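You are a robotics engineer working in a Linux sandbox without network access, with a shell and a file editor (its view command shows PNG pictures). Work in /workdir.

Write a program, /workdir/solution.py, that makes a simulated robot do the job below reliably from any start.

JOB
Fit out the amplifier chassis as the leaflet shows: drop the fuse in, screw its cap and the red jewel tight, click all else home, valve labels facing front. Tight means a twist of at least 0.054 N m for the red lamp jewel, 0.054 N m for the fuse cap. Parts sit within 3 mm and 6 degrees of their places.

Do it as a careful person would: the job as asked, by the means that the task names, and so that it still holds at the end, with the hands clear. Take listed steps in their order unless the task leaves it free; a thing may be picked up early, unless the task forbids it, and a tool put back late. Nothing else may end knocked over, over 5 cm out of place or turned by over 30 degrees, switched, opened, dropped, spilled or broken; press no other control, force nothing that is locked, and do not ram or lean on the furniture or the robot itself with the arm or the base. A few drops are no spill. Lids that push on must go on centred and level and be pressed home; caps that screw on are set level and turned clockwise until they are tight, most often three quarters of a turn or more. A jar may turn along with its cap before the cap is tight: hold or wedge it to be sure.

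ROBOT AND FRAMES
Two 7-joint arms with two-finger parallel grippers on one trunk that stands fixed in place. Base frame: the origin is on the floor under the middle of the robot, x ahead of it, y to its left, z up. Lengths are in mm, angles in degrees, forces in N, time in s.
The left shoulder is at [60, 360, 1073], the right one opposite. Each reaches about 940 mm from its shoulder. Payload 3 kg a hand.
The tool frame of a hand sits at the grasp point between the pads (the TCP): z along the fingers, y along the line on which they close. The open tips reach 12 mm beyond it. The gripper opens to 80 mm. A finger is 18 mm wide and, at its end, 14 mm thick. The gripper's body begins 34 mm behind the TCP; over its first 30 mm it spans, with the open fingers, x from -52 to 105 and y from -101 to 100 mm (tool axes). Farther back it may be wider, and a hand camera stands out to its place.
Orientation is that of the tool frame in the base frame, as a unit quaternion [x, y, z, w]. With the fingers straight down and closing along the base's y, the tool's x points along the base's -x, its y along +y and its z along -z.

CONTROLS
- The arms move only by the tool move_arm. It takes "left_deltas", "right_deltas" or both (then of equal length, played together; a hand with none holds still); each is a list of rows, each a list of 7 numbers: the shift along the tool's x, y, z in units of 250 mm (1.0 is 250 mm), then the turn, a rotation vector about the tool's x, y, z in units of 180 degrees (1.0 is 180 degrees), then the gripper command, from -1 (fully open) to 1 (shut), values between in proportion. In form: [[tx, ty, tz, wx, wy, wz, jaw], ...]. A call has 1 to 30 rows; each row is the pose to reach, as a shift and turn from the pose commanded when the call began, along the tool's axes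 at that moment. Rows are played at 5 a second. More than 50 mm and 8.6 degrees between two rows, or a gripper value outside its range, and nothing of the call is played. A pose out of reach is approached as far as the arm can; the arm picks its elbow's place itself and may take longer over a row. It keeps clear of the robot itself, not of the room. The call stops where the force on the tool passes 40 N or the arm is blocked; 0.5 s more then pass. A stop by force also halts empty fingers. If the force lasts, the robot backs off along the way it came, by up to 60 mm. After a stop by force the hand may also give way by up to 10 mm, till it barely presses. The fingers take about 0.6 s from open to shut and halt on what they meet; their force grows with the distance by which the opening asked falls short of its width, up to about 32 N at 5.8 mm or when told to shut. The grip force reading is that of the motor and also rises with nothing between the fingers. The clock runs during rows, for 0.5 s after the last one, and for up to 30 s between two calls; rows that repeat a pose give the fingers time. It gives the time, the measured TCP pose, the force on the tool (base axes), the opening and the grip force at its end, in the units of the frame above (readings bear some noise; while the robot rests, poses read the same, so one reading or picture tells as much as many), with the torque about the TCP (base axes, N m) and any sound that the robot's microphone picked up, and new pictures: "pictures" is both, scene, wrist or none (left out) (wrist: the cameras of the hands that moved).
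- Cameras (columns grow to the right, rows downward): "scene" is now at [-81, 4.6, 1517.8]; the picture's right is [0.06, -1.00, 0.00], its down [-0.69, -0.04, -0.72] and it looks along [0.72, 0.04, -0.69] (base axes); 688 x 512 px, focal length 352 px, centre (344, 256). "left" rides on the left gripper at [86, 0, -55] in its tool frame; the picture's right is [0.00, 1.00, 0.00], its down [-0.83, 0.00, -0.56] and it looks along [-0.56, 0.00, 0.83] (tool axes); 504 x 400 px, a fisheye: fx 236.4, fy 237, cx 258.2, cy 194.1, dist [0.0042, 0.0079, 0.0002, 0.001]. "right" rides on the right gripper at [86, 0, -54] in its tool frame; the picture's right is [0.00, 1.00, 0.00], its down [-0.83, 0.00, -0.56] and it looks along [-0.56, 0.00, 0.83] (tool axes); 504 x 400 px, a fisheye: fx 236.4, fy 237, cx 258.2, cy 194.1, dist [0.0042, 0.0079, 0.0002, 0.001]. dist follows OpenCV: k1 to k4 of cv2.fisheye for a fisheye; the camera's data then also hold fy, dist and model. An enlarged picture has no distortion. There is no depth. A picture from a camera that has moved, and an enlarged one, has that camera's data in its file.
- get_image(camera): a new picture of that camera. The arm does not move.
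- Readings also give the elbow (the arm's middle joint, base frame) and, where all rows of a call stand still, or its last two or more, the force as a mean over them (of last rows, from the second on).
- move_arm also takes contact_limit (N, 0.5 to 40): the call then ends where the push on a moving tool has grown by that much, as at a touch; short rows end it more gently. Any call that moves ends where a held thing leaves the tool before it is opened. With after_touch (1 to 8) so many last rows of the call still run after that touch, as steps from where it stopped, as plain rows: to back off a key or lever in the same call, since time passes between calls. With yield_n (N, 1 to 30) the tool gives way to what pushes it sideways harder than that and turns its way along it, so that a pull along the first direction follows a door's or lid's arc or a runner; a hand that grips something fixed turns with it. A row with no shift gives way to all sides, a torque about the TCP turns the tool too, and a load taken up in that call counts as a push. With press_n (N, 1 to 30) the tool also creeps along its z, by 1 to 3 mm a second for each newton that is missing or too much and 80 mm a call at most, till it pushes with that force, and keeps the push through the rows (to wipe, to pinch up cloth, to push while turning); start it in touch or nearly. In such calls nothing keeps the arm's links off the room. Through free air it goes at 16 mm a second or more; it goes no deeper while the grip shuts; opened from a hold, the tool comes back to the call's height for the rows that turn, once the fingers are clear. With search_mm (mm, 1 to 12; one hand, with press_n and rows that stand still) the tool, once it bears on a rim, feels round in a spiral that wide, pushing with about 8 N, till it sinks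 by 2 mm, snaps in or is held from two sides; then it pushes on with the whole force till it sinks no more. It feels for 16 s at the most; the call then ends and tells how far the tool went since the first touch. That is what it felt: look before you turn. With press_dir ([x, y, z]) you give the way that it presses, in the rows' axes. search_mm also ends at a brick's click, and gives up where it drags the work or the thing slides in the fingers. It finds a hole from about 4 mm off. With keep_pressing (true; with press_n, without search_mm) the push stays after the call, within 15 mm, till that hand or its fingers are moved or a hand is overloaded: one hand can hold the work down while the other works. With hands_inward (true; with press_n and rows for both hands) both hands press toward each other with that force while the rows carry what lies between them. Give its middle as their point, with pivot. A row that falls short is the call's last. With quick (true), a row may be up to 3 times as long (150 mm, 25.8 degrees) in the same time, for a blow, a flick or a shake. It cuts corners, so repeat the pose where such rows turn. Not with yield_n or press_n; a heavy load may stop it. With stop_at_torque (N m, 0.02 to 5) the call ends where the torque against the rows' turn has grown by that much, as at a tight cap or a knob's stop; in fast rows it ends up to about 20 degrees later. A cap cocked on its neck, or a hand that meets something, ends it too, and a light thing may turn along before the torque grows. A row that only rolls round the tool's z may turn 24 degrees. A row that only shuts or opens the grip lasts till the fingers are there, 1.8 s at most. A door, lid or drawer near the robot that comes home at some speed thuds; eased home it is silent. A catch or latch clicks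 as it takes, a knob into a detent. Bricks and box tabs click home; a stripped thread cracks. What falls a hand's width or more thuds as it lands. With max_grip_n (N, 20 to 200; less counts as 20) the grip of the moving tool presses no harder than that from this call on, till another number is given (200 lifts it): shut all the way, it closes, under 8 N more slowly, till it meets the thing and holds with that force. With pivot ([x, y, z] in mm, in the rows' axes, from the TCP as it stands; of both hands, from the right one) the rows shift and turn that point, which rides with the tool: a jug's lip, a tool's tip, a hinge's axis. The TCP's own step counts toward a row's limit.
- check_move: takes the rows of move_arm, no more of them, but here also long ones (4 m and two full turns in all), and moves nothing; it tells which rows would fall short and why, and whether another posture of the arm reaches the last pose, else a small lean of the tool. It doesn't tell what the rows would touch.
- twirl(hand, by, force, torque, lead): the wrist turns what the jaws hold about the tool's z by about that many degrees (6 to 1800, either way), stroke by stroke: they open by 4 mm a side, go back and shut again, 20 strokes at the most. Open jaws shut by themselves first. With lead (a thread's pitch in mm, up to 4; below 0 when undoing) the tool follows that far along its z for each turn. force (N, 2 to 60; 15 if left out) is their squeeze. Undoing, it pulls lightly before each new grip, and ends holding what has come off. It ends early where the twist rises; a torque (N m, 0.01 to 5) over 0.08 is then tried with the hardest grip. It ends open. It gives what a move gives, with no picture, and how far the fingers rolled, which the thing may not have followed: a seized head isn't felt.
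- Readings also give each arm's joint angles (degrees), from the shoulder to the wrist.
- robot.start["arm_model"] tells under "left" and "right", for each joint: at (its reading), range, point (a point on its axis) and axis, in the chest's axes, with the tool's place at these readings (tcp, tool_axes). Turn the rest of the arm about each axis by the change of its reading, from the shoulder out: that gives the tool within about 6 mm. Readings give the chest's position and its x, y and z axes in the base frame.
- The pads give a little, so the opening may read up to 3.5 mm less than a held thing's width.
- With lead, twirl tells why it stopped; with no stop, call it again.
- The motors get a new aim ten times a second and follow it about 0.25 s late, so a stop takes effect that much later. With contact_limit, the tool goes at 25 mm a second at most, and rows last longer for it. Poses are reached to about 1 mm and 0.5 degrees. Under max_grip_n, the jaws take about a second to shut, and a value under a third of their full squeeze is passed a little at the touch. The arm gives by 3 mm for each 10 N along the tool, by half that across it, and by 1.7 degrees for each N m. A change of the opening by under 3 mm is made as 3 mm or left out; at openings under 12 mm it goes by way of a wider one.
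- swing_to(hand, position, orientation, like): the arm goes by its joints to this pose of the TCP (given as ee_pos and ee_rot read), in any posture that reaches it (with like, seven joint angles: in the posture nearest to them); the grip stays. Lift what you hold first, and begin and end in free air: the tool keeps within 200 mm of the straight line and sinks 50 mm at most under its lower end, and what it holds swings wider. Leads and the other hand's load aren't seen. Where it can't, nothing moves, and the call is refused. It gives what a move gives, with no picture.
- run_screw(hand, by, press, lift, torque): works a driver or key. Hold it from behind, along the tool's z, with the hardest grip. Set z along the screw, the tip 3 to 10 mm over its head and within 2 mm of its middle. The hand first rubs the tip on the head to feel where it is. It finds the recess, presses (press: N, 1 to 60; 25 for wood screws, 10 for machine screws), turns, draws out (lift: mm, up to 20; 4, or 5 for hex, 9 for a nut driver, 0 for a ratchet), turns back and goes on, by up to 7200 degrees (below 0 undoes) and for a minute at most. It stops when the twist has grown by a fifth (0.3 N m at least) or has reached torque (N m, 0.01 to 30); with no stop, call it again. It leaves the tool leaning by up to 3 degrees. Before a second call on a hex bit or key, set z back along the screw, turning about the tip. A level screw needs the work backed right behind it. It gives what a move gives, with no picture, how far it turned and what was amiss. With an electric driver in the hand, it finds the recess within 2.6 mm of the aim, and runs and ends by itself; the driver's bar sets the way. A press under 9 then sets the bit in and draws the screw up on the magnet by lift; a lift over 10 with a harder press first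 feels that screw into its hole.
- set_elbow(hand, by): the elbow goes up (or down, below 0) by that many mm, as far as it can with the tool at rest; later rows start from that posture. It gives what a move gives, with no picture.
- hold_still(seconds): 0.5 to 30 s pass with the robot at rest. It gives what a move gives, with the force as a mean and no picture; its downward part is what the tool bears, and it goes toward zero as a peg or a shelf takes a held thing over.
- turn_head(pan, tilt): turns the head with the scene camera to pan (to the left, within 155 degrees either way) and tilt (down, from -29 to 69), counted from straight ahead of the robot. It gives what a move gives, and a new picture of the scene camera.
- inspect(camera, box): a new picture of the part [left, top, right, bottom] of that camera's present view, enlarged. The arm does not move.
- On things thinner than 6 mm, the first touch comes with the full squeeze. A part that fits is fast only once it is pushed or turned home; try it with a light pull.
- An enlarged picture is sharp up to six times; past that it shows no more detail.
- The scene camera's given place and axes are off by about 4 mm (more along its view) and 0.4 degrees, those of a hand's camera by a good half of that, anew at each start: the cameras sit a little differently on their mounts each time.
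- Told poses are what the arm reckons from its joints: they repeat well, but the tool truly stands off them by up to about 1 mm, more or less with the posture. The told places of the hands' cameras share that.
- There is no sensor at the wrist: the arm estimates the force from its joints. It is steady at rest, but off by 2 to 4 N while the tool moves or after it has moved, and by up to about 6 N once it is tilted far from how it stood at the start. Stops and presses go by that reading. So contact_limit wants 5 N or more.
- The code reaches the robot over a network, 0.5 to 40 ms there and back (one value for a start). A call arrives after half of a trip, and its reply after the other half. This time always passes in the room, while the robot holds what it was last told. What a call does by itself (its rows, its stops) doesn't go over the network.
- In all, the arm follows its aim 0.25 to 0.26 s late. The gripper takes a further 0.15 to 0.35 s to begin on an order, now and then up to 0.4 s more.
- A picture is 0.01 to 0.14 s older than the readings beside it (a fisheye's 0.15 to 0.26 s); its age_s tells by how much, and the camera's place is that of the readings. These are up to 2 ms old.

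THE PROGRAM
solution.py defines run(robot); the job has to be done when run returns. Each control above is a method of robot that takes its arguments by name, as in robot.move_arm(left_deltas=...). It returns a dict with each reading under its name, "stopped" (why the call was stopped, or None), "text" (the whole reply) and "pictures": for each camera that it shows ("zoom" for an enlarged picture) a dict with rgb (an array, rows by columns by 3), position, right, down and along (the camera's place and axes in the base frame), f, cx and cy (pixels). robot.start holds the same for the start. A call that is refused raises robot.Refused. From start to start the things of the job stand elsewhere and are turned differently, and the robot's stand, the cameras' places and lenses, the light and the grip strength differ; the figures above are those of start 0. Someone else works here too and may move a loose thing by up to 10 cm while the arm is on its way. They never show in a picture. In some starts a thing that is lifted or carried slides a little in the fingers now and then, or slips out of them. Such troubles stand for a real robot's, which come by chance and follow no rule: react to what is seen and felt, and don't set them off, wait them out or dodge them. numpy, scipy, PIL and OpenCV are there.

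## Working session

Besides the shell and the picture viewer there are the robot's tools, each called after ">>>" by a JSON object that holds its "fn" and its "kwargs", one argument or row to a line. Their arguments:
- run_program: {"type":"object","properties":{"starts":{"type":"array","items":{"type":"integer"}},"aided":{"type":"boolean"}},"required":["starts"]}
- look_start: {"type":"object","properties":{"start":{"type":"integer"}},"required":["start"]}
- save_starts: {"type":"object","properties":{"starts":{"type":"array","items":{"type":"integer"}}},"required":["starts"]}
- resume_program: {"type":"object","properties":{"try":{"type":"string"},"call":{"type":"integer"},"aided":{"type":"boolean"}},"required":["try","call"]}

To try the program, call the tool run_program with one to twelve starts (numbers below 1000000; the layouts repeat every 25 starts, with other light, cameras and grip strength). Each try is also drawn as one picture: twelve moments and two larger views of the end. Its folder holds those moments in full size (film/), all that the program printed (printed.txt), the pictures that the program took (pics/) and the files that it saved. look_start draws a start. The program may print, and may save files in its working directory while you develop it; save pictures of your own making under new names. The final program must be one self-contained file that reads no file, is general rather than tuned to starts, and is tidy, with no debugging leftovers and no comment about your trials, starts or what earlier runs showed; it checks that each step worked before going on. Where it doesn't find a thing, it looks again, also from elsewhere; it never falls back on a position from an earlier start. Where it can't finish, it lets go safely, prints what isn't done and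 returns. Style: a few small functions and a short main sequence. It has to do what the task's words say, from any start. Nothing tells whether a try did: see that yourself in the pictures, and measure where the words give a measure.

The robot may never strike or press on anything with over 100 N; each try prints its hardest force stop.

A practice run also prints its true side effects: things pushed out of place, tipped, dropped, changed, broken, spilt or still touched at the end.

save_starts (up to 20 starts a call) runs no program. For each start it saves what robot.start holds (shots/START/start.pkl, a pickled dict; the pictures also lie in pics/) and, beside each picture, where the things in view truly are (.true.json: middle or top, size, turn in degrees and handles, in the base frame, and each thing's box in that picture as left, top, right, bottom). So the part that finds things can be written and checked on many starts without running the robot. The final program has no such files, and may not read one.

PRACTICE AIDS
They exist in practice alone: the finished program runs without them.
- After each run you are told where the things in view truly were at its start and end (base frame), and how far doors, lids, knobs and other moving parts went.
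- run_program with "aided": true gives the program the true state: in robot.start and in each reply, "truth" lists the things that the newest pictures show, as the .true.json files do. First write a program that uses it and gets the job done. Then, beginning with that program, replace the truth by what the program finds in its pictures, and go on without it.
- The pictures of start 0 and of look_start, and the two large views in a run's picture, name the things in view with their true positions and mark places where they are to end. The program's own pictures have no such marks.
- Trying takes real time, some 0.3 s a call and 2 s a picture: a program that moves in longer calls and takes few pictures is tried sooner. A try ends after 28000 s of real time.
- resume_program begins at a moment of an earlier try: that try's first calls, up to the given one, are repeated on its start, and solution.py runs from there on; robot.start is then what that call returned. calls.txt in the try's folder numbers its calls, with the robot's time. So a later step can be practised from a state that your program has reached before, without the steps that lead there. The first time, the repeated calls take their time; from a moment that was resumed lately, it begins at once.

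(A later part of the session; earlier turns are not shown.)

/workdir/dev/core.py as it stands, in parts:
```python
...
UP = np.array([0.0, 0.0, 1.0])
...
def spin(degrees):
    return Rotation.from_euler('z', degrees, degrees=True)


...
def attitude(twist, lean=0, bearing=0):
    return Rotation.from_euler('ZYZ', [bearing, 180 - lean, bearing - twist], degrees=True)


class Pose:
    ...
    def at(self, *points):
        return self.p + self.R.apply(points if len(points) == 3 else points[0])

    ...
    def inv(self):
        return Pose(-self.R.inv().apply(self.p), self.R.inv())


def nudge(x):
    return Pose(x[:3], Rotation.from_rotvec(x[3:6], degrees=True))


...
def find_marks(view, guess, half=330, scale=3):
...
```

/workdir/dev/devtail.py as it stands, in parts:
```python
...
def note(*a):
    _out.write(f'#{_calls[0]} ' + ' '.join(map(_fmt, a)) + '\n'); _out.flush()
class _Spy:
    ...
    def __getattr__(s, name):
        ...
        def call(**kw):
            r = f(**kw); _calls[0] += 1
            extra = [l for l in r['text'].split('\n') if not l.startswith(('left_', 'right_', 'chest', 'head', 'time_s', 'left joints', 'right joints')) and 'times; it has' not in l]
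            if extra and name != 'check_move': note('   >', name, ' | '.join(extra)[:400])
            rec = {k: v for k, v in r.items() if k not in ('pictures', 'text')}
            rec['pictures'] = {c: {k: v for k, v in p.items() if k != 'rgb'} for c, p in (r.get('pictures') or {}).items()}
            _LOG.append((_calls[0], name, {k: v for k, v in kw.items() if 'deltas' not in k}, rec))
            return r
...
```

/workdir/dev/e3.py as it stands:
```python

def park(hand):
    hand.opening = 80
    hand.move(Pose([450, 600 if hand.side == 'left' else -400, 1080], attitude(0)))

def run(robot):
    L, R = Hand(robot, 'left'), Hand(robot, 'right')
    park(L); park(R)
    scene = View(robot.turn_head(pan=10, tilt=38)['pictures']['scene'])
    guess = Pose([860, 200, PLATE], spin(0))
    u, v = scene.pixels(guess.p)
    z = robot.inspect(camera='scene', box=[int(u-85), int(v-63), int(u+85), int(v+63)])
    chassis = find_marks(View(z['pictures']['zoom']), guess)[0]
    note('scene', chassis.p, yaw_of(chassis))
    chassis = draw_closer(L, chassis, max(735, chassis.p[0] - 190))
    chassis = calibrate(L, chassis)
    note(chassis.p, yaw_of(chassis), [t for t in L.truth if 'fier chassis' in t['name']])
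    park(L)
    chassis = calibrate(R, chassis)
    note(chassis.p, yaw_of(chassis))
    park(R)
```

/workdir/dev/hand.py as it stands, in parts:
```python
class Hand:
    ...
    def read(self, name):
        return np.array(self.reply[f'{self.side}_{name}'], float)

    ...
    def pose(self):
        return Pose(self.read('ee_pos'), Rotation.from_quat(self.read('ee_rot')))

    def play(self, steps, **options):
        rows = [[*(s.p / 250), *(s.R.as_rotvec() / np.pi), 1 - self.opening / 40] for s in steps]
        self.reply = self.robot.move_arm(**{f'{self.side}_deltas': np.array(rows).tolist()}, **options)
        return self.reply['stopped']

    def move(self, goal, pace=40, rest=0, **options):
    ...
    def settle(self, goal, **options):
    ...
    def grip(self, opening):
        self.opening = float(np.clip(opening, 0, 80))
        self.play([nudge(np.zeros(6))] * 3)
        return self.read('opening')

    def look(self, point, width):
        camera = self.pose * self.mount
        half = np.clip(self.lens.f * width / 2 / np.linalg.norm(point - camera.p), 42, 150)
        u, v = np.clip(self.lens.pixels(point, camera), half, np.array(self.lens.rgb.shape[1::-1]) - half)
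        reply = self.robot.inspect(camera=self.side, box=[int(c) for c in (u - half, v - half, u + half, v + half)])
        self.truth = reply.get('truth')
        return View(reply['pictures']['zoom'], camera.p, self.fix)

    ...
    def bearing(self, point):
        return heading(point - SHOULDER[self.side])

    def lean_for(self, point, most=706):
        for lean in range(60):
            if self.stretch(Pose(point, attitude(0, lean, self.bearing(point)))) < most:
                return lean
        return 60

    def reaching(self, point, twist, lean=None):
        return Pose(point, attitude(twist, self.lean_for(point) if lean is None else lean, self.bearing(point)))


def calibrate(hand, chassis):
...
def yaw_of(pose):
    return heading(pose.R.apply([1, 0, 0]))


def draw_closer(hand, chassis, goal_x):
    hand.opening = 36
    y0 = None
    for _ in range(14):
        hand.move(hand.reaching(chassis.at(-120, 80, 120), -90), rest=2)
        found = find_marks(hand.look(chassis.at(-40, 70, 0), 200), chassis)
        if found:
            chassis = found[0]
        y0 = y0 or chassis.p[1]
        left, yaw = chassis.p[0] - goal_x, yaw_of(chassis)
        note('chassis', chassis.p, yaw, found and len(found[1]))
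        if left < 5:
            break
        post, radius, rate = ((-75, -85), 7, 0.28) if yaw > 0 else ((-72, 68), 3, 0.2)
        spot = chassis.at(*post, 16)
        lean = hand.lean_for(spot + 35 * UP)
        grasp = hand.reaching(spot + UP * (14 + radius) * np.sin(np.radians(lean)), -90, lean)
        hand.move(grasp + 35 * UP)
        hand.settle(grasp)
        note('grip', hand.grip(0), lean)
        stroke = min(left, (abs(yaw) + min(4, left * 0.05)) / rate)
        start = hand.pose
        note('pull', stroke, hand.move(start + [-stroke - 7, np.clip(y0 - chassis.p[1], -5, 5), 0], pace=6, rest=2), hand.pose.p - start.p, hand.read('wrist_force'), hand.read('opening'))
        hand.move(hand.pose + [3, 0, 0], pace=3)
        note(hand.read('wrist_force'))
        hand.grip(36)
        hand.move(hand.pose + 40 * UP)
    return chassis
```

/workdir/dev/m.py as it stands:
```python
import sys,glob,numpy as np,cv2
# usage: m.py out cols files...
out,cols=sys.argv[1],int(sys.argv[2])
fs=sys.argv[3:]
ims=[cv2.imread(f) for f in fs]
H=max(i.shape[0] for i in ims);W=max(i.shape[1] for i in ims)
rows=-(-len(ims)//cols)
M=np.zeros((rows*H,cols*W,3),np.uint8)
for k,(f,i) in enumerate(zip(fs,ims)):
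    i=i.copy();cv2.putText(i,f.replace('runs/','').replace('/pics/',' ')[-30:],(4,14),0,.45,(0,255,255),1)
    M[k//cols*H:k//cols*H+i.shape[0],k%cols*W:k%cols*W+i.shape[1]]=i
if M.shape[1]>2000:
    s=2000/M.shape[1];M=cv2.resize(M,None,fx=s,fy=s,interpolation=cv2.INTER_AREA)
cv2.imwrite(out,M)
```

```bash
cd /workdir; cut -c1-220 runs/012_start16/notes.txt
```

```text
#1    > get_image taken
#3    > get_image taken
#9 scene [926.9 158.65 796] 0.36
#13 chassis [918.25 170.53 796] 0.09 28
#18 grip [13] 11
#19    > move_arm stopped in row 3 (left hand): the held thing left the tool; the commanded pose is now the measured one
#19 pull 14.60 stopped in row 3 (left hand): the held thing left the tool; the commanded pose is now the measured one [-8 0.2 5.7] [-2 -0.9 1.4] [0]
#20 [-3.7 1.1 0.7]
#24 chassis [917.97 170.79 796] 0.10 28
#28 grip [13.2] 11
#29    > move_arm stopped in row 3 (left hand): the held thing left the tool; the commanded pose is now the measured one
#29 pull 14.64 stopped in row 3 (left hand): the held thing left the tool; the commanded pose is now the measured one [-5.9 -0.6 6.6] [-6.3 1.3 2.4] [0]
#30 [-3.6 -0.3 2.7]
#34 chassis [917.21 171.3 796] 0.08 28
#39 grip [13.4] 11
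#40    > move_arm stopped in row 3 (left hand): the held thing left the tool; the commanded pose is now the measured one
#40 pull 14.58 stopped in row 3 (left hand): the held thing left the tool; the commanded pose is now the measured one [-7.4 -1 7] [-3.3 0.9 1] [0]
#41 [-2.9 1.7 3.2]
#45 chassis [917.3 170.31 796] 0.12 27
#50 grip [13] 11
#51    > move_arm stopped in row 3 (left hand): the held thing left the tool; the commanded pose is now the measured one
#51 pull 14.73 stopped in row 3 (left hand): the held thing left the tool; the commanded pose is now the measured one [-3.6 -0.7 6.7] [-2 0.3 2.2] [0]
#52 [-3.2 0.6 1.6]
#56 chassis [917.96 170.87 796] 0.09 28
#61 grip [13.2] 11
#62    > move_arm stopped in row 3 (left hand): the held thing left the tool; the commanded pose is now the measured one
#62 pull 14.60 stopped in row 3 (left hand): the held thing left the tool; the commanded pose is now the measured one [-5.6 -0.1 6.6] [-1.6 0.3 2.3] [0]
#63 [-4 0.5 3.8]
#67 chassis [917.85 171.29 796] 0.08 28
#72 grip [13.4] 11
#73    > move_arm stopped in row 3 (left hand): the held thing left the tool; the commanded pose is now the measured one
#73 pull 14.59 stopped in row 3 (left hand): the held thing left the tool; the commanded pose is now the measured one [-5.7 -0.4 7.1] [-1.4 -0.9 0.2] [0]
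#74 [-2.9 0.1 2.9]
#78 chassis [918.5 171.22 796] 0.16 27
#80    > move_arm stops so far: 1, the hardest at 40 N | stopped in row 3 (left hand): the force on the tool passed its limit at 40 N (the readings are from after the stop); the commanded pose is now the measured one
#81    > move_arm stops so far: 1, the hardest at 40 N
#81 grip [14.4] 11
#82    > move_arm stops so far: 1, the hardest at 40 N | stopped in row 4 (left hand): the held thing left the tool; the commanded pose is now the measured one
#82 pull 14.86 stopped in row 4 (left hand): the held thing left the tool; the commanded pose is now the measured one [-17.4 0.2 8.2] [0.7 -0.3 -0.3] [0]
#83    > move_arm stops so far: 1, the hardest at 40 N
#83 [-2.4 0.7 1.6]
#84    > move_arm stops so far: 1, the hardest at 40 N
#85    > move_arm stops so far: 1, the hardest at 40 N
#86    > move_arm stops so far: 1, the hardest at 40 N
#87 chassis [917.04 170.94 796] -0.14 28
#88    > move_arm stops so far: 1, the hardest at 40 N
#89    > move_arm stops so far: 1, the hardest at 40 N
#90    > move_arm stops so far: 1, the hardest at 40 N
#91    > move_arm stops so far: 1, the hardest at 40 N
#92    > move_arm stops so far: 1, the hardest at 40 N
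#92 grip [5.6] 1
#93    > move_arm stops so far: 1, the hardest at 40 N
#93 pull 20.72 None [-24.4 -0.8 -0.4] [21.1 -4.1 -1.2] [5.6]
#94    > move_arm stops so far: 1, the hardest at 40 N
#94 [9.1 -2.4 -1.2]
#95    > move_arm stops so far: 1, the hardest at 40 N
#96    > move_arm stops so far: 1, the hardest at 40 N
#97    > move_arm stops so far: 1, the hardest at 40 N
#98 chassis [895.26 172.76 796] 2.79 27
#99    > move_arm stops so far: 1, the hardest at 40 N
#100    > move_arm stops so far: 1, the hardest at 40 N
#101    > move_arm stops so far: 1, the hardest at 40 N
#102    > move_arm stops so far: 1, the hardest at 40 N
#103    > move_arm stops so far: 1, the hardest at 40 N
#103 grip [13.6] 6
#104    > move_arm stops so far: 1, the hardest at 40 N | stopped in row 3 (left hand): the held thing left the tool; the commanded pose is now the measured one
#104 pull 24.27 stopped in row 3 (left hand): the held thing left the tool; the commanded pose is now the measured one [-7.3 -1.2 7.7] [-1.9 -0.9 -0.4] [0]
#105    > move_arm stops so far: 1, the hardest at 40 N
#105 [-0.7 -0.1 -0.1]
#106    > move_arm stops so far: 1, the hardest at 40 N
#107    > move_arm stops so far: 1, the hardest at 40 N
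#108    > move_arm stops so far: 1, the hardest at 40 N
#109 chassis [895.36 172.98 796] 2.78 28
#110    > move_arm stops so far: 1, the hardest at 40 N
#111    > move_arm stops so far: 1, the hardest at 40 N
#112    > move_arm stops so far: 1, the hardest at 40 N
#113    > move_arm stops so far: 1, the hardest at 40 N
#114    > move_arm stops so far: 1, the hardest at 40 N
#114 grip [13.6] 6
#115    > move_arm stops so far: 1, the hardest at 40 N | stopped in row 3 (left hand): the held thing left the tool; the commanded pose is now the measured one
#115 pull 24.22 stopped in row 3 (left hand): the held thing left the tool; the commanded pose is now the measured one [-5.5 -0.5 7.5] [-0.4 -0.1 -2.6] [0]
#116    > move_arm stops so far: 1, the hardest at 40 N
#116 [-1.3 0.7 0.8]
#117    > move_arm stops so far: 1, the hardest at 40 N
#118    > move_arm stops so far: 1, the hardest at 40 N
#119    > move_arm stops so far: 1, the hardest at 40 N
#120 chassis [895.26 172.83 796] 2.79 28
#121    > move_arm stops so far: 1, the hardest at 40 N
#122    > move_arm stops so far: 1, the hardest at 40 N
#123    > move_arm stops so far: 1, the hardest at 40 N
#124    > move_arm stops so far: 1, the hardest at 40 N
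#125    > move_arm stops so far: 1, the hardest at 40 N
#125 grip [13.6] 6
#126    > move_arm stops so far: 1, the hardest at 40 N | stopped in row 3 (left hand): the held thing left the tool; the commanded pose is now the measured one
#126 pull 24.23 stopped in row 3 (left hand): the held thing left the tool; the commanded pose is now the measured one [-11.3 0 7.2] [0.2 0.3 1.9] [0]
#127    > move_arm stops so far: 1, the hardest at 40 N
#127 [0.3 -0.3 1.1]
#128    > move_arm stops so far: 1, the hardest at 40 N
#129    > move_arm stops so far: 1, the hardest at 40 N
#130    > move_arm stops so far: 1, the hardest at 40 N
#131 chassis [895.53 172.81 796] 2.76 28
#132    > move_arm stops so far: 1, the hardest at 40 N
#133    > move_arm stops so far: 1, the hardest at 40 N
#134    > move_arm stops so far: 1, the hardest at 40 N
#135    > move_arm stops so far: 1, the hardest at 40 N
#136    > move_arm stops so far: 1, the hardest at 40 N
#136 grip [13.6] 6
#137    > move_arm stops so far: 1, the hardest at 40 N | stopped in row 3 (left hand): the held thing left the tool; the commanded pose is now the measured one
#137 pull 24.13 stopped in row 3 (left hand): the held thing left the tool; the commanded pose is now the measured one [-11.3 -1.2 6.9] [-0.3 -0.1 0] [0]
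#138    > move_arm stops so far: 1, the hardest at 40 N
#138 [-0.5 0.1 -0.6]
#139    > move_arm stops so far: 1, the hardest at 40 N
#140    > move_arm stops so far: 1, the hardest at 40 N
#141    > move_arm stops so far: 1, the hardest at 40 N
#142 chassis [895.15 172.73 796] 2.72 28
#143    > move_arm stops so far: 1, the hardest at 40 N
#144    > move_arm stops so far: 1, the hardest at 40 N
#145    > move_arm stops so far: 1, the hardest at 40 N
#146    > move_arm stops so far: 1, the hardest at 40 N
#147    > move_arm stops so far: 1, the hardest at 40 N
#147 grip [13.4] 6
#148    > move_arm stops so far: 1, the hardest at 40 N | stopped in row 3 (left hand): the held thing left the tool; the commanded pose is now the measured one
#148 pull 23.99 stopped in row 3 (left hand): the held thing left the tool; the commanded pose is now the measured one [-10.7 -0.8 6.7] [1.7 0 0.1] [0]
#149    > move_arm stops so far: 1, the hardest at 40 N
#149 [-0.9 -1.2 -0.4]
#150    > move_arm stops so far: 1, the hardest at 40 N
#151    > move_arm stops so far: 1, the hardest at 40 N
#152    > move_arm stops so far: 1, the hardest at 40 N
#153 chassis [895.59 172.91 796] 2.78 27
#154    > move_arm stops so far: 1, the hardest at 40 N
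#155    > move_arm stops so far: 1, the hardest at 40 N
#156    > move_arm stops so far: 1, the hardest at 40 N
#157    > move_arm stops so far: 1, the hardest at 40 N
#158    > move_arm stops so far: 1, the hardest at 40 N
#158 grip [14] 6
#159    > move_arm stops so far: 1, the hardest at 40 N | stopped in row 4 (left hand): the held thing left the tool; the commanded pose is now the measured one
#159 pull 24.20 stopped in row 4 (left hand): the held thing left the tool; the commanded pose is now the measured one [-11.3 -0.6 8.3] [-0.4 1.5 2.2] [0]
#160    > move_arm stops so far: 1, the hardest at 40 N
#160 [-3.4 0.7 1.8]
#161    > move_arm stops so far: 1, the hardest at 40 N
#162    > move_arm stops so far: 1, the hardest at 40 N
#163    > move_arm stops so far: 1, the hardest at 40 N
#164 calib left -75 ([893.14 173.06 796] 28)
#165    > move_arm stops so far: 1, the hardest at 40 N
#166 calib left 0 ([893.99 169.01 796] 28)
#167    > move_arm stops so far: 1, the hardest at 40 N
#168 calib left 75 ([898.07 168.83 796] 27)
#168 fix [2.06 -0.14 2.57 -0.28 0.15 0.1 0.35 -1.5 -0.35] res 0.40
#168 [895.94 171.41 796] 2.42 ({'name': 'amplifier chassis', 'centre': [896.0, 172.0, 803.0], 'size': [420.0, 210.0, 127.0], 'yaw': -88.0, 'tilt': 0, 'foot_top_z': [740.0, 867.0]})
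#169    > move_arm stops so far: 1, the hardest at 40 N
#170    > move_arm stops so far: 1, the hardest at 40 N
#171    > move_arm stops so far: 1, the hardest at 40 N
#172    > move_arm stops so far: 1, the hardest at 40 N
#173    > move_arm stops so far: 1, the hardest at 40 N
#174    > move_arm stops so far: 1, the hardest at 40 N
#175 calib right -75 ([896.58 175.41 796] 19)
#176    > move_arm stops so far: 1, the hardest at 40 N
#177 calib right 0 ([897.41 172.86 796] 23)
#178    > move_arm stops so far: 1, the hardest at 40 N
#179 calib right 75 ([901.08 171.99 796] 3)
#179 fix [1.38 0.67 5.07 -0.02 -0.08 -0.1 -0.09 0.84 0.07] res 0.38
#179 [895.85 172.25 796] 2.50
#180    > move_arm stops so far: 1, the hardest at 40 N
#181    > move_arm stops so far: 1, the hardest at 40 N
#182    > move_arm stops so far: 1, the hardest at 40 N
```

```bash
cd /workdir; python3 - <<'EOF'
s=open('dev/devtail.py').read()
s=s.replace("'right joints'))","'right joints', 'stops so far', 'taken'))")
open('dev/devtail.py','w').write(s)
s=open('dev/hand.py').read()
s=s[:s.index('def draw_closer')]
s+='''def draw_closer(hand, chassis, goal_x):
    hand.opening = 40
    y0 = None
    for _ in range(14):
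        hand.move(hand.reaching(chassis.at(-120, 60, 120), -60), rest=2)
        found = find_marks(hand.look(chassis.at(-40, 70, 0), 200), chassis)
        if found:
            chassis = found[0]
        y0 = y0 or chassis.p[1]
        left, yaw = chassis.p[0] - goal_x, yaw_of(chassis)
        note('chassis', chassis.p, yaw, found and len(found[1]))
        if left < 5 and abs(yaw) < 2:
            break
        swing = np.clip(left * 0.07, 0, 4)
        if yaw > 1.5:
            spot, stroke = chassis.at(-68, -168, 16), (yaw + swing) / 0.22
            twist = hand.bearing(spot)
        else:
            spot, stroke, twist = chassis.at(-72, 68, 16), (swing - yaw) / 0.19, -90
        lean = hand.lean_for(spot + 35 * UP)
        grasp = hand.reaching(spot + UP * (twist == -90) * 30 * np.sin(np.radians(lean)), twist, lean)
        hand.move(grasp + 35 * UP)
        hand.settle(grasp, pace=10)
        note('grip', hand.grip(0), lean)
        start = hand.pose
        note('pull', stroke, hand.move(start + [-stroke - 3, np.clip(y0 - chassis.p[1], -5, 5), 0], pace=6, rest=2), hand.pose.p - start.p, hand.read('wrist_force'), hand.read('opening'))
        hand.move(hand.pose + hand.read('wrist_force') * 0.15)
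        note(hand.read('wrist_force'))
        hand.grip(40)
        hand.move(hand.pose + 40 * UP)
    return chassis
'''
open('dev/hand.py','w').write(s)
s=open('dev/e3.py').read()
s=s.replace('''    park(L)
    chassis = calibrate(R, chassis)
    note(chassis.p, yaw_of(chassis))
''','''    touch(L, chassis)
    park(L)
    chassis = calibrate(R, chassis)
    note(chassis.p, yaw_of(chassis))
    touch(R, chassis)
''')
s+='''
def touch(hand, chassis):
    hand.opening = 0
    spot = chassis.at(-72, -127, 0)
    hand.move(hand.reaching(spot + 100 * UP, 0, 0))
    hand.settle(hand.reaching(spot + 22 * UP, 0, 0), pace=10)
    hand.play([nudge(np.zeros(6))] * 5, press_n=4)
    hand.play([nudge(np.zeros(6))] * 10, press_n=4)
    note('touch', hand.pose, hand.read('wrist_force'))
    hand.play([nudge(np.zeros(6))] * 10, press_n=15)
    note('touch', hand.pose, hand.read('wrist_force'))
    hand.move(hand.pose + 100 * UP)
'''
open('dev/e3.py','w').write(s)
EOF
cat dev/core.py dev/hand.py dev/e3.py dev/devtail.py > solution.py
```

```text
(no output)
```

>>> {"fn": "run_program", "kwargs": {
  "starts": [16],
  "aided": true
}}

```text
start 16: the program ran to its end; ended at 279 s after 199 calls; force stops 0; side effects: kit chassis was pushed out of place; picture: runs/013_start16/film.png
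truly, at the start (base frame, mm): small valve middle [741.0, 571.0, 776.0], turned -95.0 degrees; small valve middle [736.0, 509.0, 776.0], turned -95.0 degrees; small valve middle [731.0, 447.0, 776.0], turned -95.0 degrees; black based valve middle [826.0, 564.0, 802.0], turned -95.0 degrees; black based valve middle [821.0, 502.0, 802.0], turned -95.0 degrees; rectifier valve middle [816.0, 440.0, 808.0], turned -95.0 degrees; screening can middle [802.0, -109.0, 776.0], turned -92.0 degrees; screening can middle [800.0, -173.0, 776.0], turned -92.0 degrees; screening can middle [797.0, -237.0, 776.0], turned -92.0 degrees; blue smoothing capacitor middle [868.0, -136.0, 777.0], turned -92.0 degrees; blue smoothing capacitor middle [865.0, -216.0, 777.0], turned -92.0 degrees; amplifier knob middle [710.0, -101.0, 754.0], turned -92.0 degrees; amplifier knob middle [753.0, -149.0, 754.0], turned -92.0 degrees; red lamp jewel middle [704.0, -173.0, 758.0], turned -92.0 degrees; fuse cap middle [751.0, -201.0, 758.0], turned -92.0 degrees; chassis parts tray middle [792.0, -173.0, 749.0], turned -92.0 degrees
truly, at the end (base frame, mm): small valve middle [741.0, 571.0, 776.0], turned -95.0 degrees; small valve middle [736.0, 509.0, 776.0], turned -95.0 degrees; small valve middle [731.0, 447.0, 776.0], turned -95.0 degrees; black based valve middle [826.0, 564.0, 802.0], turned -95.0 degrees; black based valve middle [821.0, 502.0, 802.0], turned -95.0 degrees; rectifier valve middle [816.0, 440.0, 808.0], turned -95.0 degrees; screening can middle [802.0, -109.0, 776.0], turned -92.0 degrees; screening can middle [800.0, -173.0, 776.0], turned -92.0 degrees; screening can middle [797.0, -237.0, 776.0], turned -92.0 degrees; blue smoothing capacitor middle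 [868.0, -136.0, 777.0], turned -92.0 degrees; blue smoothing capacitor middle [865.0, -216.0, 777.0], turned -92.0 degrees; amplifier knob middle [710.0, -101.0, 754.0], turned -92.0 degrees; amplifier knob middle [753.0, -149.0, 754.0], turned -92.0 degrees; red lamp jewel middle [704.0, -173.0, 758.0], turned -92.0 degrees; fuse cap middle [751.0, -201.0, 758.0], turned -92.0 degrees; hand microphone middle [534.0, 619.0, 774.0], turned 94.0 degrees
```

```bash
cd /workdir; cut -c1-220 runs/013_start16/notes.txt
```

```text
#9 scene [926.58 158.38 796] 0.22
#13 chassis [918.36 170.57 796] 0.22 27
#18 grip [5.6] 1
#19 pull 19.90 None [-19.9 -0.4 -0.1] [21.3 -3.5 -0.1] [5.6]
#20 [9.2 -2.4 -0.2]
#24 chassis [899.78 171.77 796] 2.28 27
#29 grip [18.4] 21
#30 pull 28.53 None [-25.5 6.4 -1] [16.1 8.9 -0.8] [18.4]
#31 [5.6 10.4 -0.8]
#35 chassis [889.91 170.86 796] -0.08 27
#40 grip [5.6] 0
#41 pull 21.48 None [-21.2 -1.2 0.1] [21.2 -3.6 -1.7] [5.6]
#42 [10.7 -2 -1.7]
#46 chassis [870.55 172.85 796] 2.26 27
#49 grip [18.4] 11
#50 pull 28.47 None [-24.5 5.6 -0.7] [18.9 9.9 -0.6] [18.4]
#51 [11.7 9.3 -0.6]
#55 chassis [862.27 172.2 796] 0.01 27
#59 grip [5.6] 0
#60 pull 21.01 None [-19.6 -1.5 0.2] [20.9 -1.8 -0.1] [5.6]
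#61 [9.6 -0.1 -0.1]
#65 chassis [844 172.97 796] 2.20 27
#70 grip [18.4] 4
#71 pull 28.17 None [-24 5.7 -0.7] [19 11.5 -2.6] [18.4]
#72 [12.1 10.2 -2.6]
#76 chassis [835.4 171.8 796] 0.03 27
#81 grip [5.8] 0
#82 pull 20.87 None [-19.9 -2 -0.8] [19.7 -3.9 -1.1] [5.8]
#83 [11.1 -1.3 -1.1]
#87 chassis [817.34 172.97 796] 2.44 27
#92 grip [18] 0
#93 pull 29.27 None [-25.3 6.2 -1.1] [17.7 11.3 -0.9] [18.2]
#94 [10.5 9.9 -0.9]
#98 chassis [808.22 170.74 796] 0.26 27
#103 grip [5.6] 0
#104 pull 19.67 None [-19 -0.7 -1.3] [21.1 -2.4 0.7] [5.8]
#105 [11.9 -1.4 0.6]
#109 chassis [791.31 172.88 796] 2.41 27
#114 grip [18] 0
#115 pull 28.38 None [-23.4 5.7 -0.2] [21.3 10.6 -0.6] [18]
#116 [11.3 10.8 -0.5]
#120 chassis [782.41 171.51 796] 0.30 27
#125 grip [5.8] 0
#126 pull 15.32 None [-15.2 -0.8 -1] [20.9 -1.7 0.1] [5.8]
#127 [11.5 0.4 0.3]
#131 chassis [769.05 173.1 796] 1.93 27
#136 grip [18] 0
#137 pull 19.13 None [-14.7 3.6 -0.4] [20.4 7.5 -0.2] [18]
#138 [11.7 9.1 -0.2]
#142 chassis [761.93 172.57 796] 0.51 27
#147 grip [5.6] 0
#148 pull 6.65 None [-7.1 -1.3 0] [20 -0.1 -2.6] [5.6]
#149 [10.7 0.3 -2.1]
#153 chassis [756.72 172.38 796] 1.51 27
#158 grip [18] 0
#159 pull 13.26 None [-9.1 2.5 -0.1] [18.5 2.5 -0.6] [18]
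#160 [10.5 5.6 -0.4]
#165 calib left -75 ([752.77 173.4 796] 28)
#167 calib left 0 ([753.27 169.79 796] 27)
#169 calib left 75 ([757.23 169.39 796] 27)
#169 fix [1.76 0.11 2.68 -0.19 0.17 0.14 -1.19 -0.58 -0.96] res 0.43
#169 [755.53 171.81 796] 0.55 ({'name': 'amplifier chassis', 'centre': [756.0, 172.0, 803.0], 'size': [420.0, 210.0, 127.0], 'yaw': -90.0, 'tilt': 0, 'foot_top_z': [740.0, 867.0]})
#175 touch [685.3 43.8 806.4][180 179.77 180] [-1 -0.5 3.4]
#176 touch [685.7 43.5 806.4][-90 179.77 -90] [-2.6 -0.1 15.5]
#184 calib right -75 ([754.45 175.67 796] 22)
#186 calib right 0 ([755.64 172.41 796] 25)
#188 calib right 75 ([758.76 172.34 796] 22)
#188 fix [1.87 0.63 4.9 -0.14 -0.2 -0.21 0.38 1.5 0.17] res 0.42
#188 [755.91 173.3 796] 0.72
#194 touch [684.7 45.1 808.6][-75.96 179.53 -75.96] [0.4 -0.3 1.6]
#195 touch [684.7 45.1 807.3][-44.94 179.84 -45.06] [-5.6 -4.5 14.5]
```

```bash
cd /workdir; tail -3 runs/013_start16/calls.txt | cut -c1-200; cat > dev/x.py <<'EOF'

STILL = nudge(np.zeros(6))
def park(hand):
    hand.opening = 80
    hand.move(Pose([450, 600 if hand.side == 'left' else -400, 1080], attitude(0)))

def true(hand, name, near):
    c = [t for t in hand.truth or [] if t['name'] == name]
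    if not c:
        note('no truth', name); return np.array(near, float)
    t = min(c, key=lambda t: np.linalg.norm(np.array(t['centre'][:2]) - near[:2]))
    note('true', name, t['centre'], t['foot_top_z'], t['yaw'], t['tilt'])
    return np.array([*t['centre'][:2], t['foot_top_z'][1]])

def pick(hand, name, near, depth, width, lean=0, twist=0, yaw=0):
    near = np.array(near, float)
    lean = max(lean, hand.lean_for(near + 70 * UP))
    R = attitude(twist, lean, twist)
    hand.opening = width + 16
    hand.move(Pose([*hand.pose.p[:2], max(hand.pose.p[2], 960)], hand.pose.R))
    hand.move(Pose([*near[:2], 960], attitude(twist, max(lean, hand.lean_for(np.array([*near[:2], 960]))), twist)))
    hand.settle(Pose(near + 55 * UP, R))
    hand.look(near - 10 * UP, 90)
    top = true(hand, name, near)
    grasp = Pose(top - depth * UP, R)
    hand.settle(grasp + 35 * UP)
    note('down', hand.settle(grasp, pace=8), hand.read('wrist_force'))
    note('grip', hand.grip(0), hand.read('grip_force'), hand.read('wrist_force'), 'lean', lean)
    held = hand.pose.inv() * Pose(top, spin(yaw))
    hand.move(hand.pose + 30 * UP, pace=10)
    hand.move(Pose([*top[:2], 940], R), rest=2)
    hand.look(hand.pose.at(0, 0, 15), 90)
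    true(hand, name, top)
    return held

def hover(hand, chassis, held, xy, top, name, yaw=0):
    tool = Pose(chassis.at(*xy, top), chassis.R * spin(yaw)) * held.inv()
    hand.move(Pose([*tool.p[:2], max(940, tool.p[2] + 20)], tool.R))
    hand.settle(tool)
    hand.look(chassis.at(*xy, 25), 100)
    true(hand, name, tool.p)
    return tool

def state(hand, label, chassis):
    note(label, chassis.inv().at(hand.pose.p), 'F', hand.read('wrist_force'), 'T', hand.read('wrist_torque'), 'open', hand.read('opening'))

def hands(robot):
    L, R = Hand(robot, 'left'), Hand(robot, 'right')
    L.fix, R.fix = nudge(np.array([1.76, 0.11, 2.68, -0.19, 0.17, 0.14])), nudge(np.array([1.87, 0.63, 4.9, -0.14, -0.2, -0.21]))
    return L, R, Pose([755.53, 171.81, 796], spin(0.55)), Pose([755.91, 173.3, 796], spin(0.72))
EOF
cat > dev/e4.py <<'EOF'

def run(robot):
    L, R, cl, cr = hands(robot)
    held = pick(R, 'cartridge fuse', [715, -234, 778], 2, 6)
    tool = hover(R, cr, held, (-68, -168), 22 + 32 + 5, 'cartridge fuse')
    R.move(tool + -19 * UP, pace=3, contact_limit=6); state(R, 'fuse in', cr)
    R.grip(20)
    R.move(R.pose + 40 * UP, rest=2)
    R.look(cr.at(-68, -168, 20), 70); true(R, 'cartridge fuse', tool.p)
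    held = pick(R, 'fuse cap', [751, -201, 770], 1, 21, lean=15)
    tool = hover(R, cr, held, (-68, -168), 22 + 24 + 10, 'fuse cap')
    R.move(tool + -30 * UP, pace=3, contact_limit=6); state(R, 'cap on', cr)
    R.grip(36)
    R.move(R.pose + 40 * UP, rest=2)
    R.look(cr.at(-68, -168, 20), 70); true(R, 'fuse cap', tool.p)
EOF
cat dev/core.py dev/hand.py dev/x.py dev/e4.py dev/devtail.py > solution.py
```

```text
197 276.1 s move_arm
198 277.8 s move_arm
199 278.7 s move_arm
```

>>> {"fn": "resume_program", "kwargs": {
  "try": "013_start16",
  "call": 199,
  "aided": true
}}

```text
start 16: the program ran to its end; ended at 341 s after 55 calls; force stops 0; side effects: kit chassis was pushed out of place; picture: runs/014_start16/film.png
truly, at the start (base frame, mm): small valve middle [741.0, 571.0, 776.0], turned -95.0 degrees; small valve middle [736.0, 509.0, 776.0], turned -95.0 degrees; small valve middle [731.0, 447.0, 776.0], turned -95.0 degrees; black based valve middle [826.0, 564.0, 802.0], turned -95.0 degrees; black based valve middle [821.0, 502.0, 802.0], turned -95.0 degrees; rectifier valve middle [816.0, 440.0, 808.0], turned -95.0 degrees; screening can middle [802.0, -109.0, 776.0], turned -92.0 degrees; screening can middle [800.0, -173.0, 776.0], turned -92.0 degrees; screening can middle [797.0, -237.0, 776.0], turned -92.0 degrees; blue smoothing capacitor middle [868.0, -136.0, 777.0], turned -92.0 degrees; blue smoothing capacitor middle [865.0, -216.0, 777.0], turned -92.0 degrees; amplifier knob middle [710.0, -101.0, 754.0], turned -92.0 degrees; amplifier knob middle [753.0, -149.0, 754.0], turned -92.0 degrees; red lamp jewel middle [704.0, -173.0, 758.0], turned -92.0 degrees; fuse cap middle [751.0, -201.0, 758.0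], turned -92.0 degrees; chassis parts tray middle [792.0, -173.0, 749.0], turned -92.0 degrees
truly, at the end (base frame, mm): small valve middle [741.0, 571.0, 776.0], turned -95.0 degrees; small valve middle [736.0, 509.0, 776.0], turned -95.0 degrees; small valve middle [731.0, 447.0, 776.0], turned -95.0 degrees; black based valve middle [826.0, 564.0, 802.0], turned -95.0 degrees; black based valve middle [821.0, 502.0, 802.0], turned -95.0 degrees; rectifier valve middle [816.0, 440.0, 808.0], turned -95.0 degrees; screening can middle [802.0, -109.0, 776.0], turned -92.0 degrees; screening can middle [800.0, -173.0, 776.0], turned -92.0 degrees; screening can middle [797.0, -237.0, 776.0], turned -92.0 degrees; blue smoothing capacitor middle [868.0, -136.0, 777.0], turned -92.0 degrees; blue smoothing capacitor middle [865.0, -216.0, 777.0], turned -92.0 degrees; amplifier knob middle [710.0, -101.0, 754.0], turned -92.0 degrees; amplifier knob middle [753.0, -149.0, 754.0], turned -92.0 degrees; red lamp jewel middle [704.0, -173.0, 758.0], turned -92.0 degrees; fuse cap middle [689.0, 4.0, 822.0], turned -88.0 degrees; amplifier chassis middle [756.0, 172.0, 803.0], turned -90.0 degrees
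```

```bash
cd /workdir; cut -c1-220 runs/014_start16/notes.txt; python3 dev/m.py dev/a.png 4 runs/014_start16/pics/*zoom.png
```

```text
#11 true cartridge fuse (714.00 -234.00 762.00) (746.00 778.00) -92.00 0
#17 down None [-0.3 -0.5 1.2]
#18 grip [5.2] [41.7] [-0.2 -0.4 0.6] lean 0
#21 true cartridge fuse (713.00 -233.00 926.00) (910.00 942.00) -93.00 1
#26 true cartridge fuse (691.00 5.00 838.00) (822.00 854.00) -92.00 1
#27    > move_arm stopped in row 5 (right hand): the force on the tool changed by as much as was asked; the commanded pose now lies on the row's line, as far along as the tool got
#27 fuse in [-68.24 -168.76 48.5] F [-1.4 -1.1 0.6] T [0.05 0.08 0.01] open [5]
#30 true cartridge fuse (688.00 4.00 811.00) (795.00 827.00) -86.00 0
#36 true fuse cap (751.00 -201.00 758.00) (746.00 770.00) -92.00 0
#42 down None [-1 0.8 0.2]
#43 grip [20] [42.5] [-1 0.7 0.3] lean 15
#46 true fuse cap (750.00 -201.00 929.00) (917.00 941.00) -92.00 0
#51 true fuse cap (690.00 6.00 840.00) (828.00 852.00) -91.00 0
#52    > move_arm stopped in row 6 (right hand): the force on the tool changed by as much as was asked; the commanded pose now lies on the row's line, as far along as the tool got
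#52 cap on [-67.91 -166.96 42.8] F [-0.7 0.1 0] T [0.04 0.04 -0.01] open [20]
#55 true fuse cap (689.00 4.00 822.00) (810.00 834.00) -88.00 0
```

View /workdir/dev/a.png

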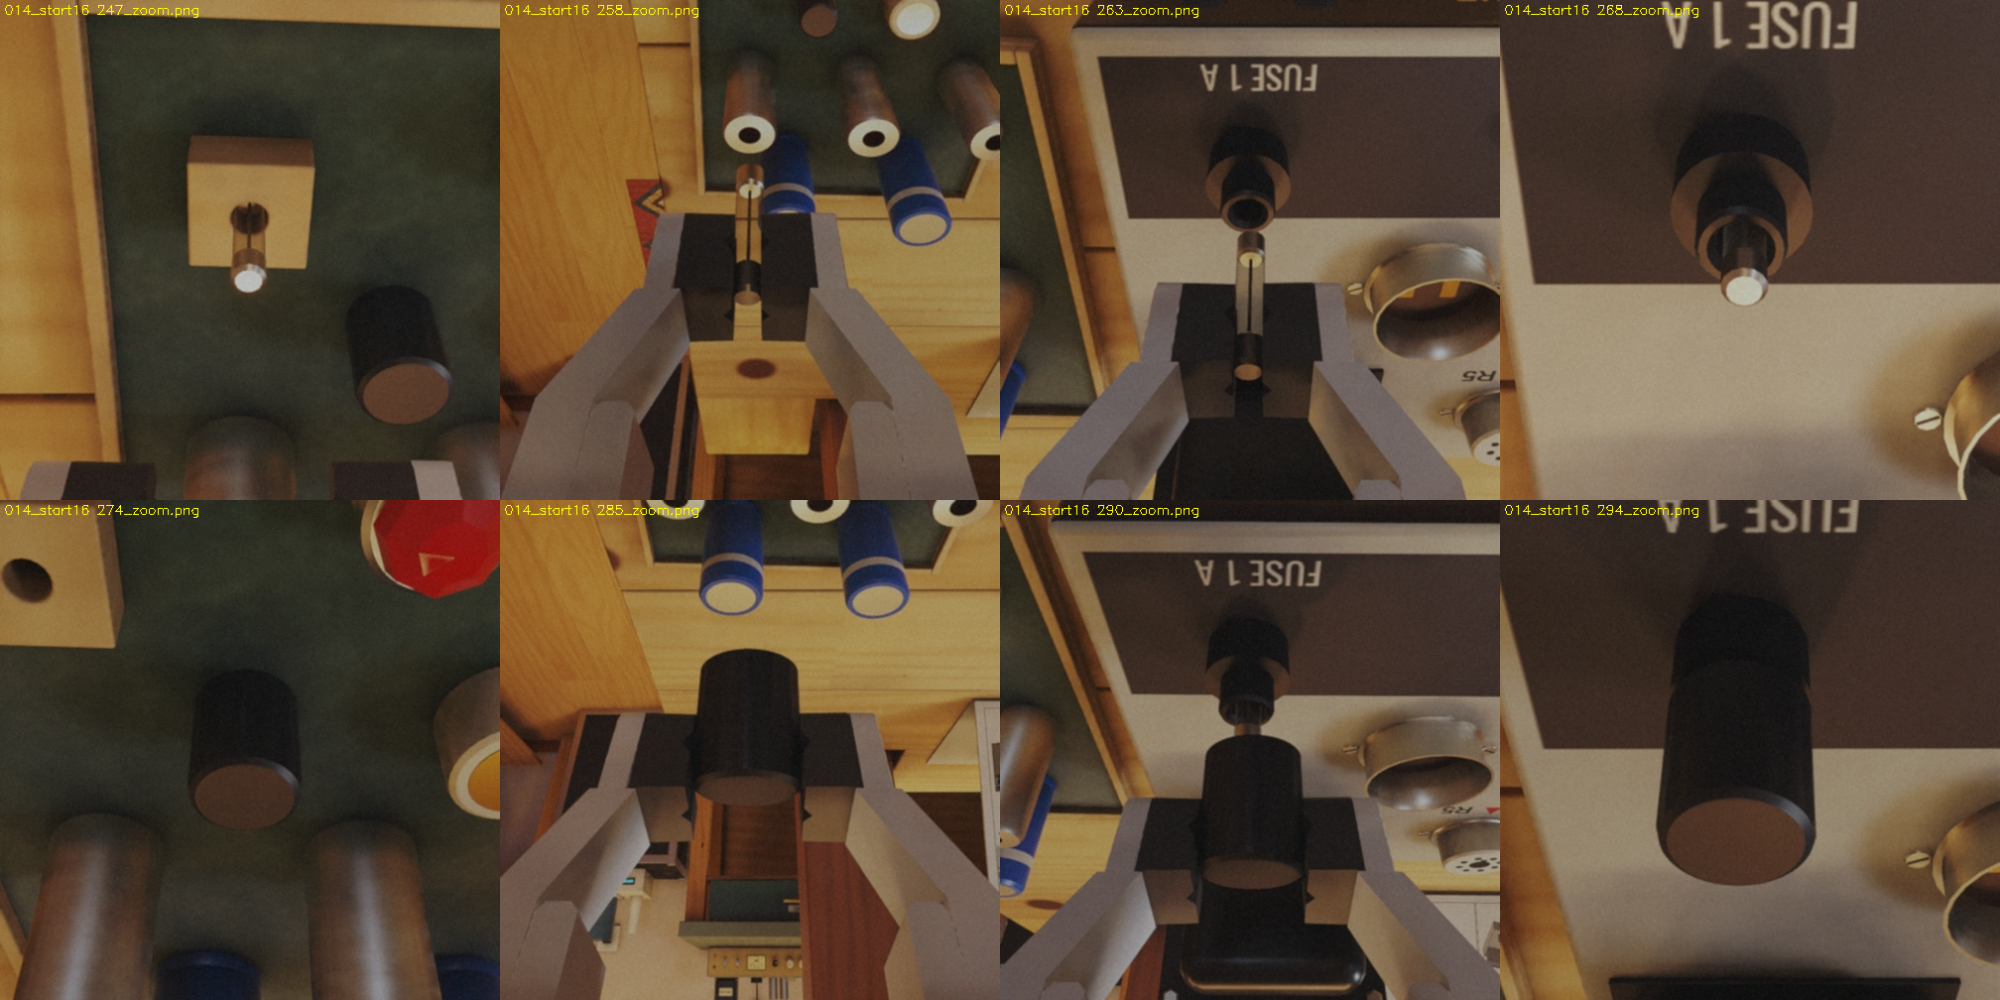

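```bash
cd /workdir; tail -1 runs/014_start16/calls.txt; cat > dev/e4.py <<'EOF'

def screw(R, cr, xy, top, width, name):
    R.opening = width + 12
    R.settle(Pose(cr.at(*xy, top + 25), attitude(0)))
    R.settle(Pose(cr.at(*xy, top - 1), attitude(0)), pace=8)
    for k in range(2):
        R.reply = R.robot.twirl(hand=R.side, by=720, force=15, torque=0.075, lead=1.5)
        state(R, 'twirled', cr); note(R.pose, R.read('joint angles'))
    R.move(R.pose + 40 * UP, rest=2)
    R.move(Pose(R.pose.p, attitude(0)), rest=2)
    R.look(cr.at(*xy, 20), 70); true(R, name, R.pose.p)

def run(robot):
    L, R, cl, cr = hands(robot)
    cr = Pose([755.8, 172.8, 796], spin(0.3))
    screw(R, cr, (-68, -168), 38, 21, 'fuse cap')
    held = pick(R, 'red lamp jewel', [704, -173, 769], 3, 23)
    tool = hover(R, cr, held, (-75, -85), 20 + 23 + 5, 'red lamp jewel')
    for k in range(2):
        R.move(tool + -28 * UP, pace=3, contact_limit=8); state(R, 'jewel on', cr)
    R.grip(36)
    R.move(R.pose + 40 * UP, rest=2)
    R.look(cr.at(-75, -85, 20), 70); top = true(R, 'red lamp jewel', tool.p)
    screw(R, cr, (-75, -85), top[2] - 796 - 2, 23, 'red lamp jewel')
EOF
cat dev/core.py dev/hand.py dev/x.py dev/e4.py dev/devtail.py > solution.py
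```

```text
254 340.9 s inspect
```

>>> {"fn": "resume_program", "kwargs": {
  "try": "014_start16",
  "call": 254,
  "aided": true
}}

```text
start 16: the program ran to its end; ended at 594 s after 53 calls; force stops 0; side effects: kit chassis was pushed out of place; picture: runs/015_start16/film.png
truly, at the start (base frame, mm): small valve middle [741.0, 571.0, 776.0], turned -95.0 degrees; small valve middle [736.0, 509.0, 776.0], turned -95.0 degrees; small valve middle [731.0, 447.0, 776.0], turned -95.0 degrees; black based valve middle [826.0, 564.0, 802.0], turned -95.0 degrees; black based valve middle [821.0, 502.0, 802.0], turned -95.0 degrees; rectifier valve middle [816.0, 440.0, 808.0], turned -95.0 degrees; screening can middle [802.0, -109.0, 776.0], turned -92.0 degrees; screening can middle [800.0, -173.0, 776.0], turned -92.0 degrees; screening can middle [797.0, -237.0, 776.0], turned -92.0 degrees; blue smoothing capacitor middle [868.0, -136.0, 777.0], turned -92.0 degrees; blue smoothing capacitor middle [865.0, -216.0, 777.0], turned -92.0 degrees; amplifier knob middle [710.0, -101.0, 754.0], turned -92.0 degrees; amplifier knob middle [753.0, -149.0, 754.0], turned -92.0 degrees; red lamp jewel middle [704.0, -173.0, 758.0], turned -92.0 degrees; fuse cap middle [751.0, -201.0, 758.0], turned -92.0 degrees; chassis parts tray middle [792.0, -173.0, 749.0], turned -92.0 degrees
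truly, at the end (base frame, mm): small valve middle [741.0, 571.0, 776.0], turned -95.0 degrees; small valve middle [736.0, 509.0, 776.0], turned -95.0 degrees; small valve middle [731.0, 447.0, 776.0], turned -95.0 degrees; black based valve middle [826.0, 564.0, 802.0], turned -95.0 degrees; black based valve middle [821.0, 502.0, 802.0], turned -95.0 degrees; rectifier valve middle [816.0, 440.0, 808.0], turned -95.0 degrees; screening can middle [802.0, -109.0, 776.0], turned -92.0 degrees; screening can middle [800.0, -173.0, 776.0], turned -92.0 degrees; screening can middle [797.0, -237.0, 776.0], turned -92.0 degrees; blue smoothing capacitor middle [868.0, -136.0, 777.0], turned -92.0 degrees; blue smoothing capacitor middle [865.0, -216.0, 777.0], turned -92.0 degrees; amplifier knob middle [710.0, -101.0, 754.0], turned -92.0 degrees; amplifier knob middle [753.0, -149.0, 754.0], turned -92.0 degrees; red lamp jewel middle [681.0, 87.0, 810.0], turned -89.0 degrees; fuse cap middle [689.0, 4.0, 819.0], turned -88.0 degrees; amplifier chassis middle [756.0, 172.0, 803.0], turned -90.0 degrees
```

```bash
cd /workdir; cut -c1-420 runs/015_start16/notes.txt; python3 dev/m.py dev/a.png 4 runs/015_start16/pics/*zoom.png
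```

```text
#11    > twirl fingers rolled: 720.0 | strokes: 6
#11 twirled [-67.18 -168.75 35.9] F [-0.9 -0.2 0.5] T [-0.05 -0.21 -0.05] open [32.2]
#11 [689.5 3.7 831.9][55.91 179.17 56.71] [25.9 48.1 5.2 82.3 -4.6 48.9 33.1]
#12    > twirl fingers rolled: 361.0 | strokes: 7 | stopped: the twist at the wrist rose to the torque asked for
#12 twirled [-67.38 -168.75 34.7] F [-1.1 -0.4 0] T [0.08 0 0.05] open [32.2]
#12 [689.3 3.7 830.7][59.95 178.69 15.8] [20.5 48.6 12 82.7 -11.2 48.6 -8.5]
#15 true fuse cap (689.00 4.00 819.00) (807.00 831.00) -88.00 0
#21 true red lamp jewel (704.00 -173.00 758.00) (746.00 769.00) -92.00 0
#27 down None [-0.9 0.2 0.7]
#28 grip [22] [42] [-0.9 0.5 1.2] lean 0
#31 true red lamp jewel (703.00 -173.00 931.00) (919.00 943.00) -92.00 1
#37 true red lamp jewel (681.00 87.00 833.00) (821.00 845.00) -92.00 1
#38    > move_arm stopped in row 9 (right hand): the force on the tool changed by as much as was asked; the commanded pose now lies on the row's line, as far along as the tool got
#38 jewel on [-74.75 -85.61 25.7] F [-0.8 -2.9 2] T [-0.06 0.02 0.18] open [21.6]
#39    > move_arm stopped in row 3 (right hand): the force on the tool changed by as much as was asked; the commanded pose now lies on the row's line, as far along as the tool got
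#39 jewel on [-74.75 -85.61 25.7] F [-0.5 -2.4 1.3] T [-0.08 -0.06 0.15] open [21.6]
#42 true red lamp jewel (681.00 87.00 813.00) (801.00 825.00) -97.00 0
#49    > twirl fingers rolled: 720.0 | strokes: 5
#49 twirled [-74.95 -85.61 23.6] F [-0.2 1 0.9] T [-0.14 -0.2 0.02] open [34.8]
#49 [681.3 86.8 819.6][-56.2 179.59 -56.42] [34.5 58 2.1 65.6 -2.6 56.4 36.8]
#50    > twirl fingers rolled: 331.0 | strokes: 4 | stopped: the twist at the wrist rose to the torque asked for
#50 twirled [-74.85 -85.71 23.1] F [-1.5 1.2 0.5] T [0 -0.28 0.02] open [35.2]
#50 [681.4 86.7 819.1][-20.29 179.33 -97.79] [26.6 58.9 14.3 65.9 -15.4 56.6 -34.8]
#53 true red lamp jewel (681.00 87.00 810.00) (798.00 822.00) -89.00 0
```

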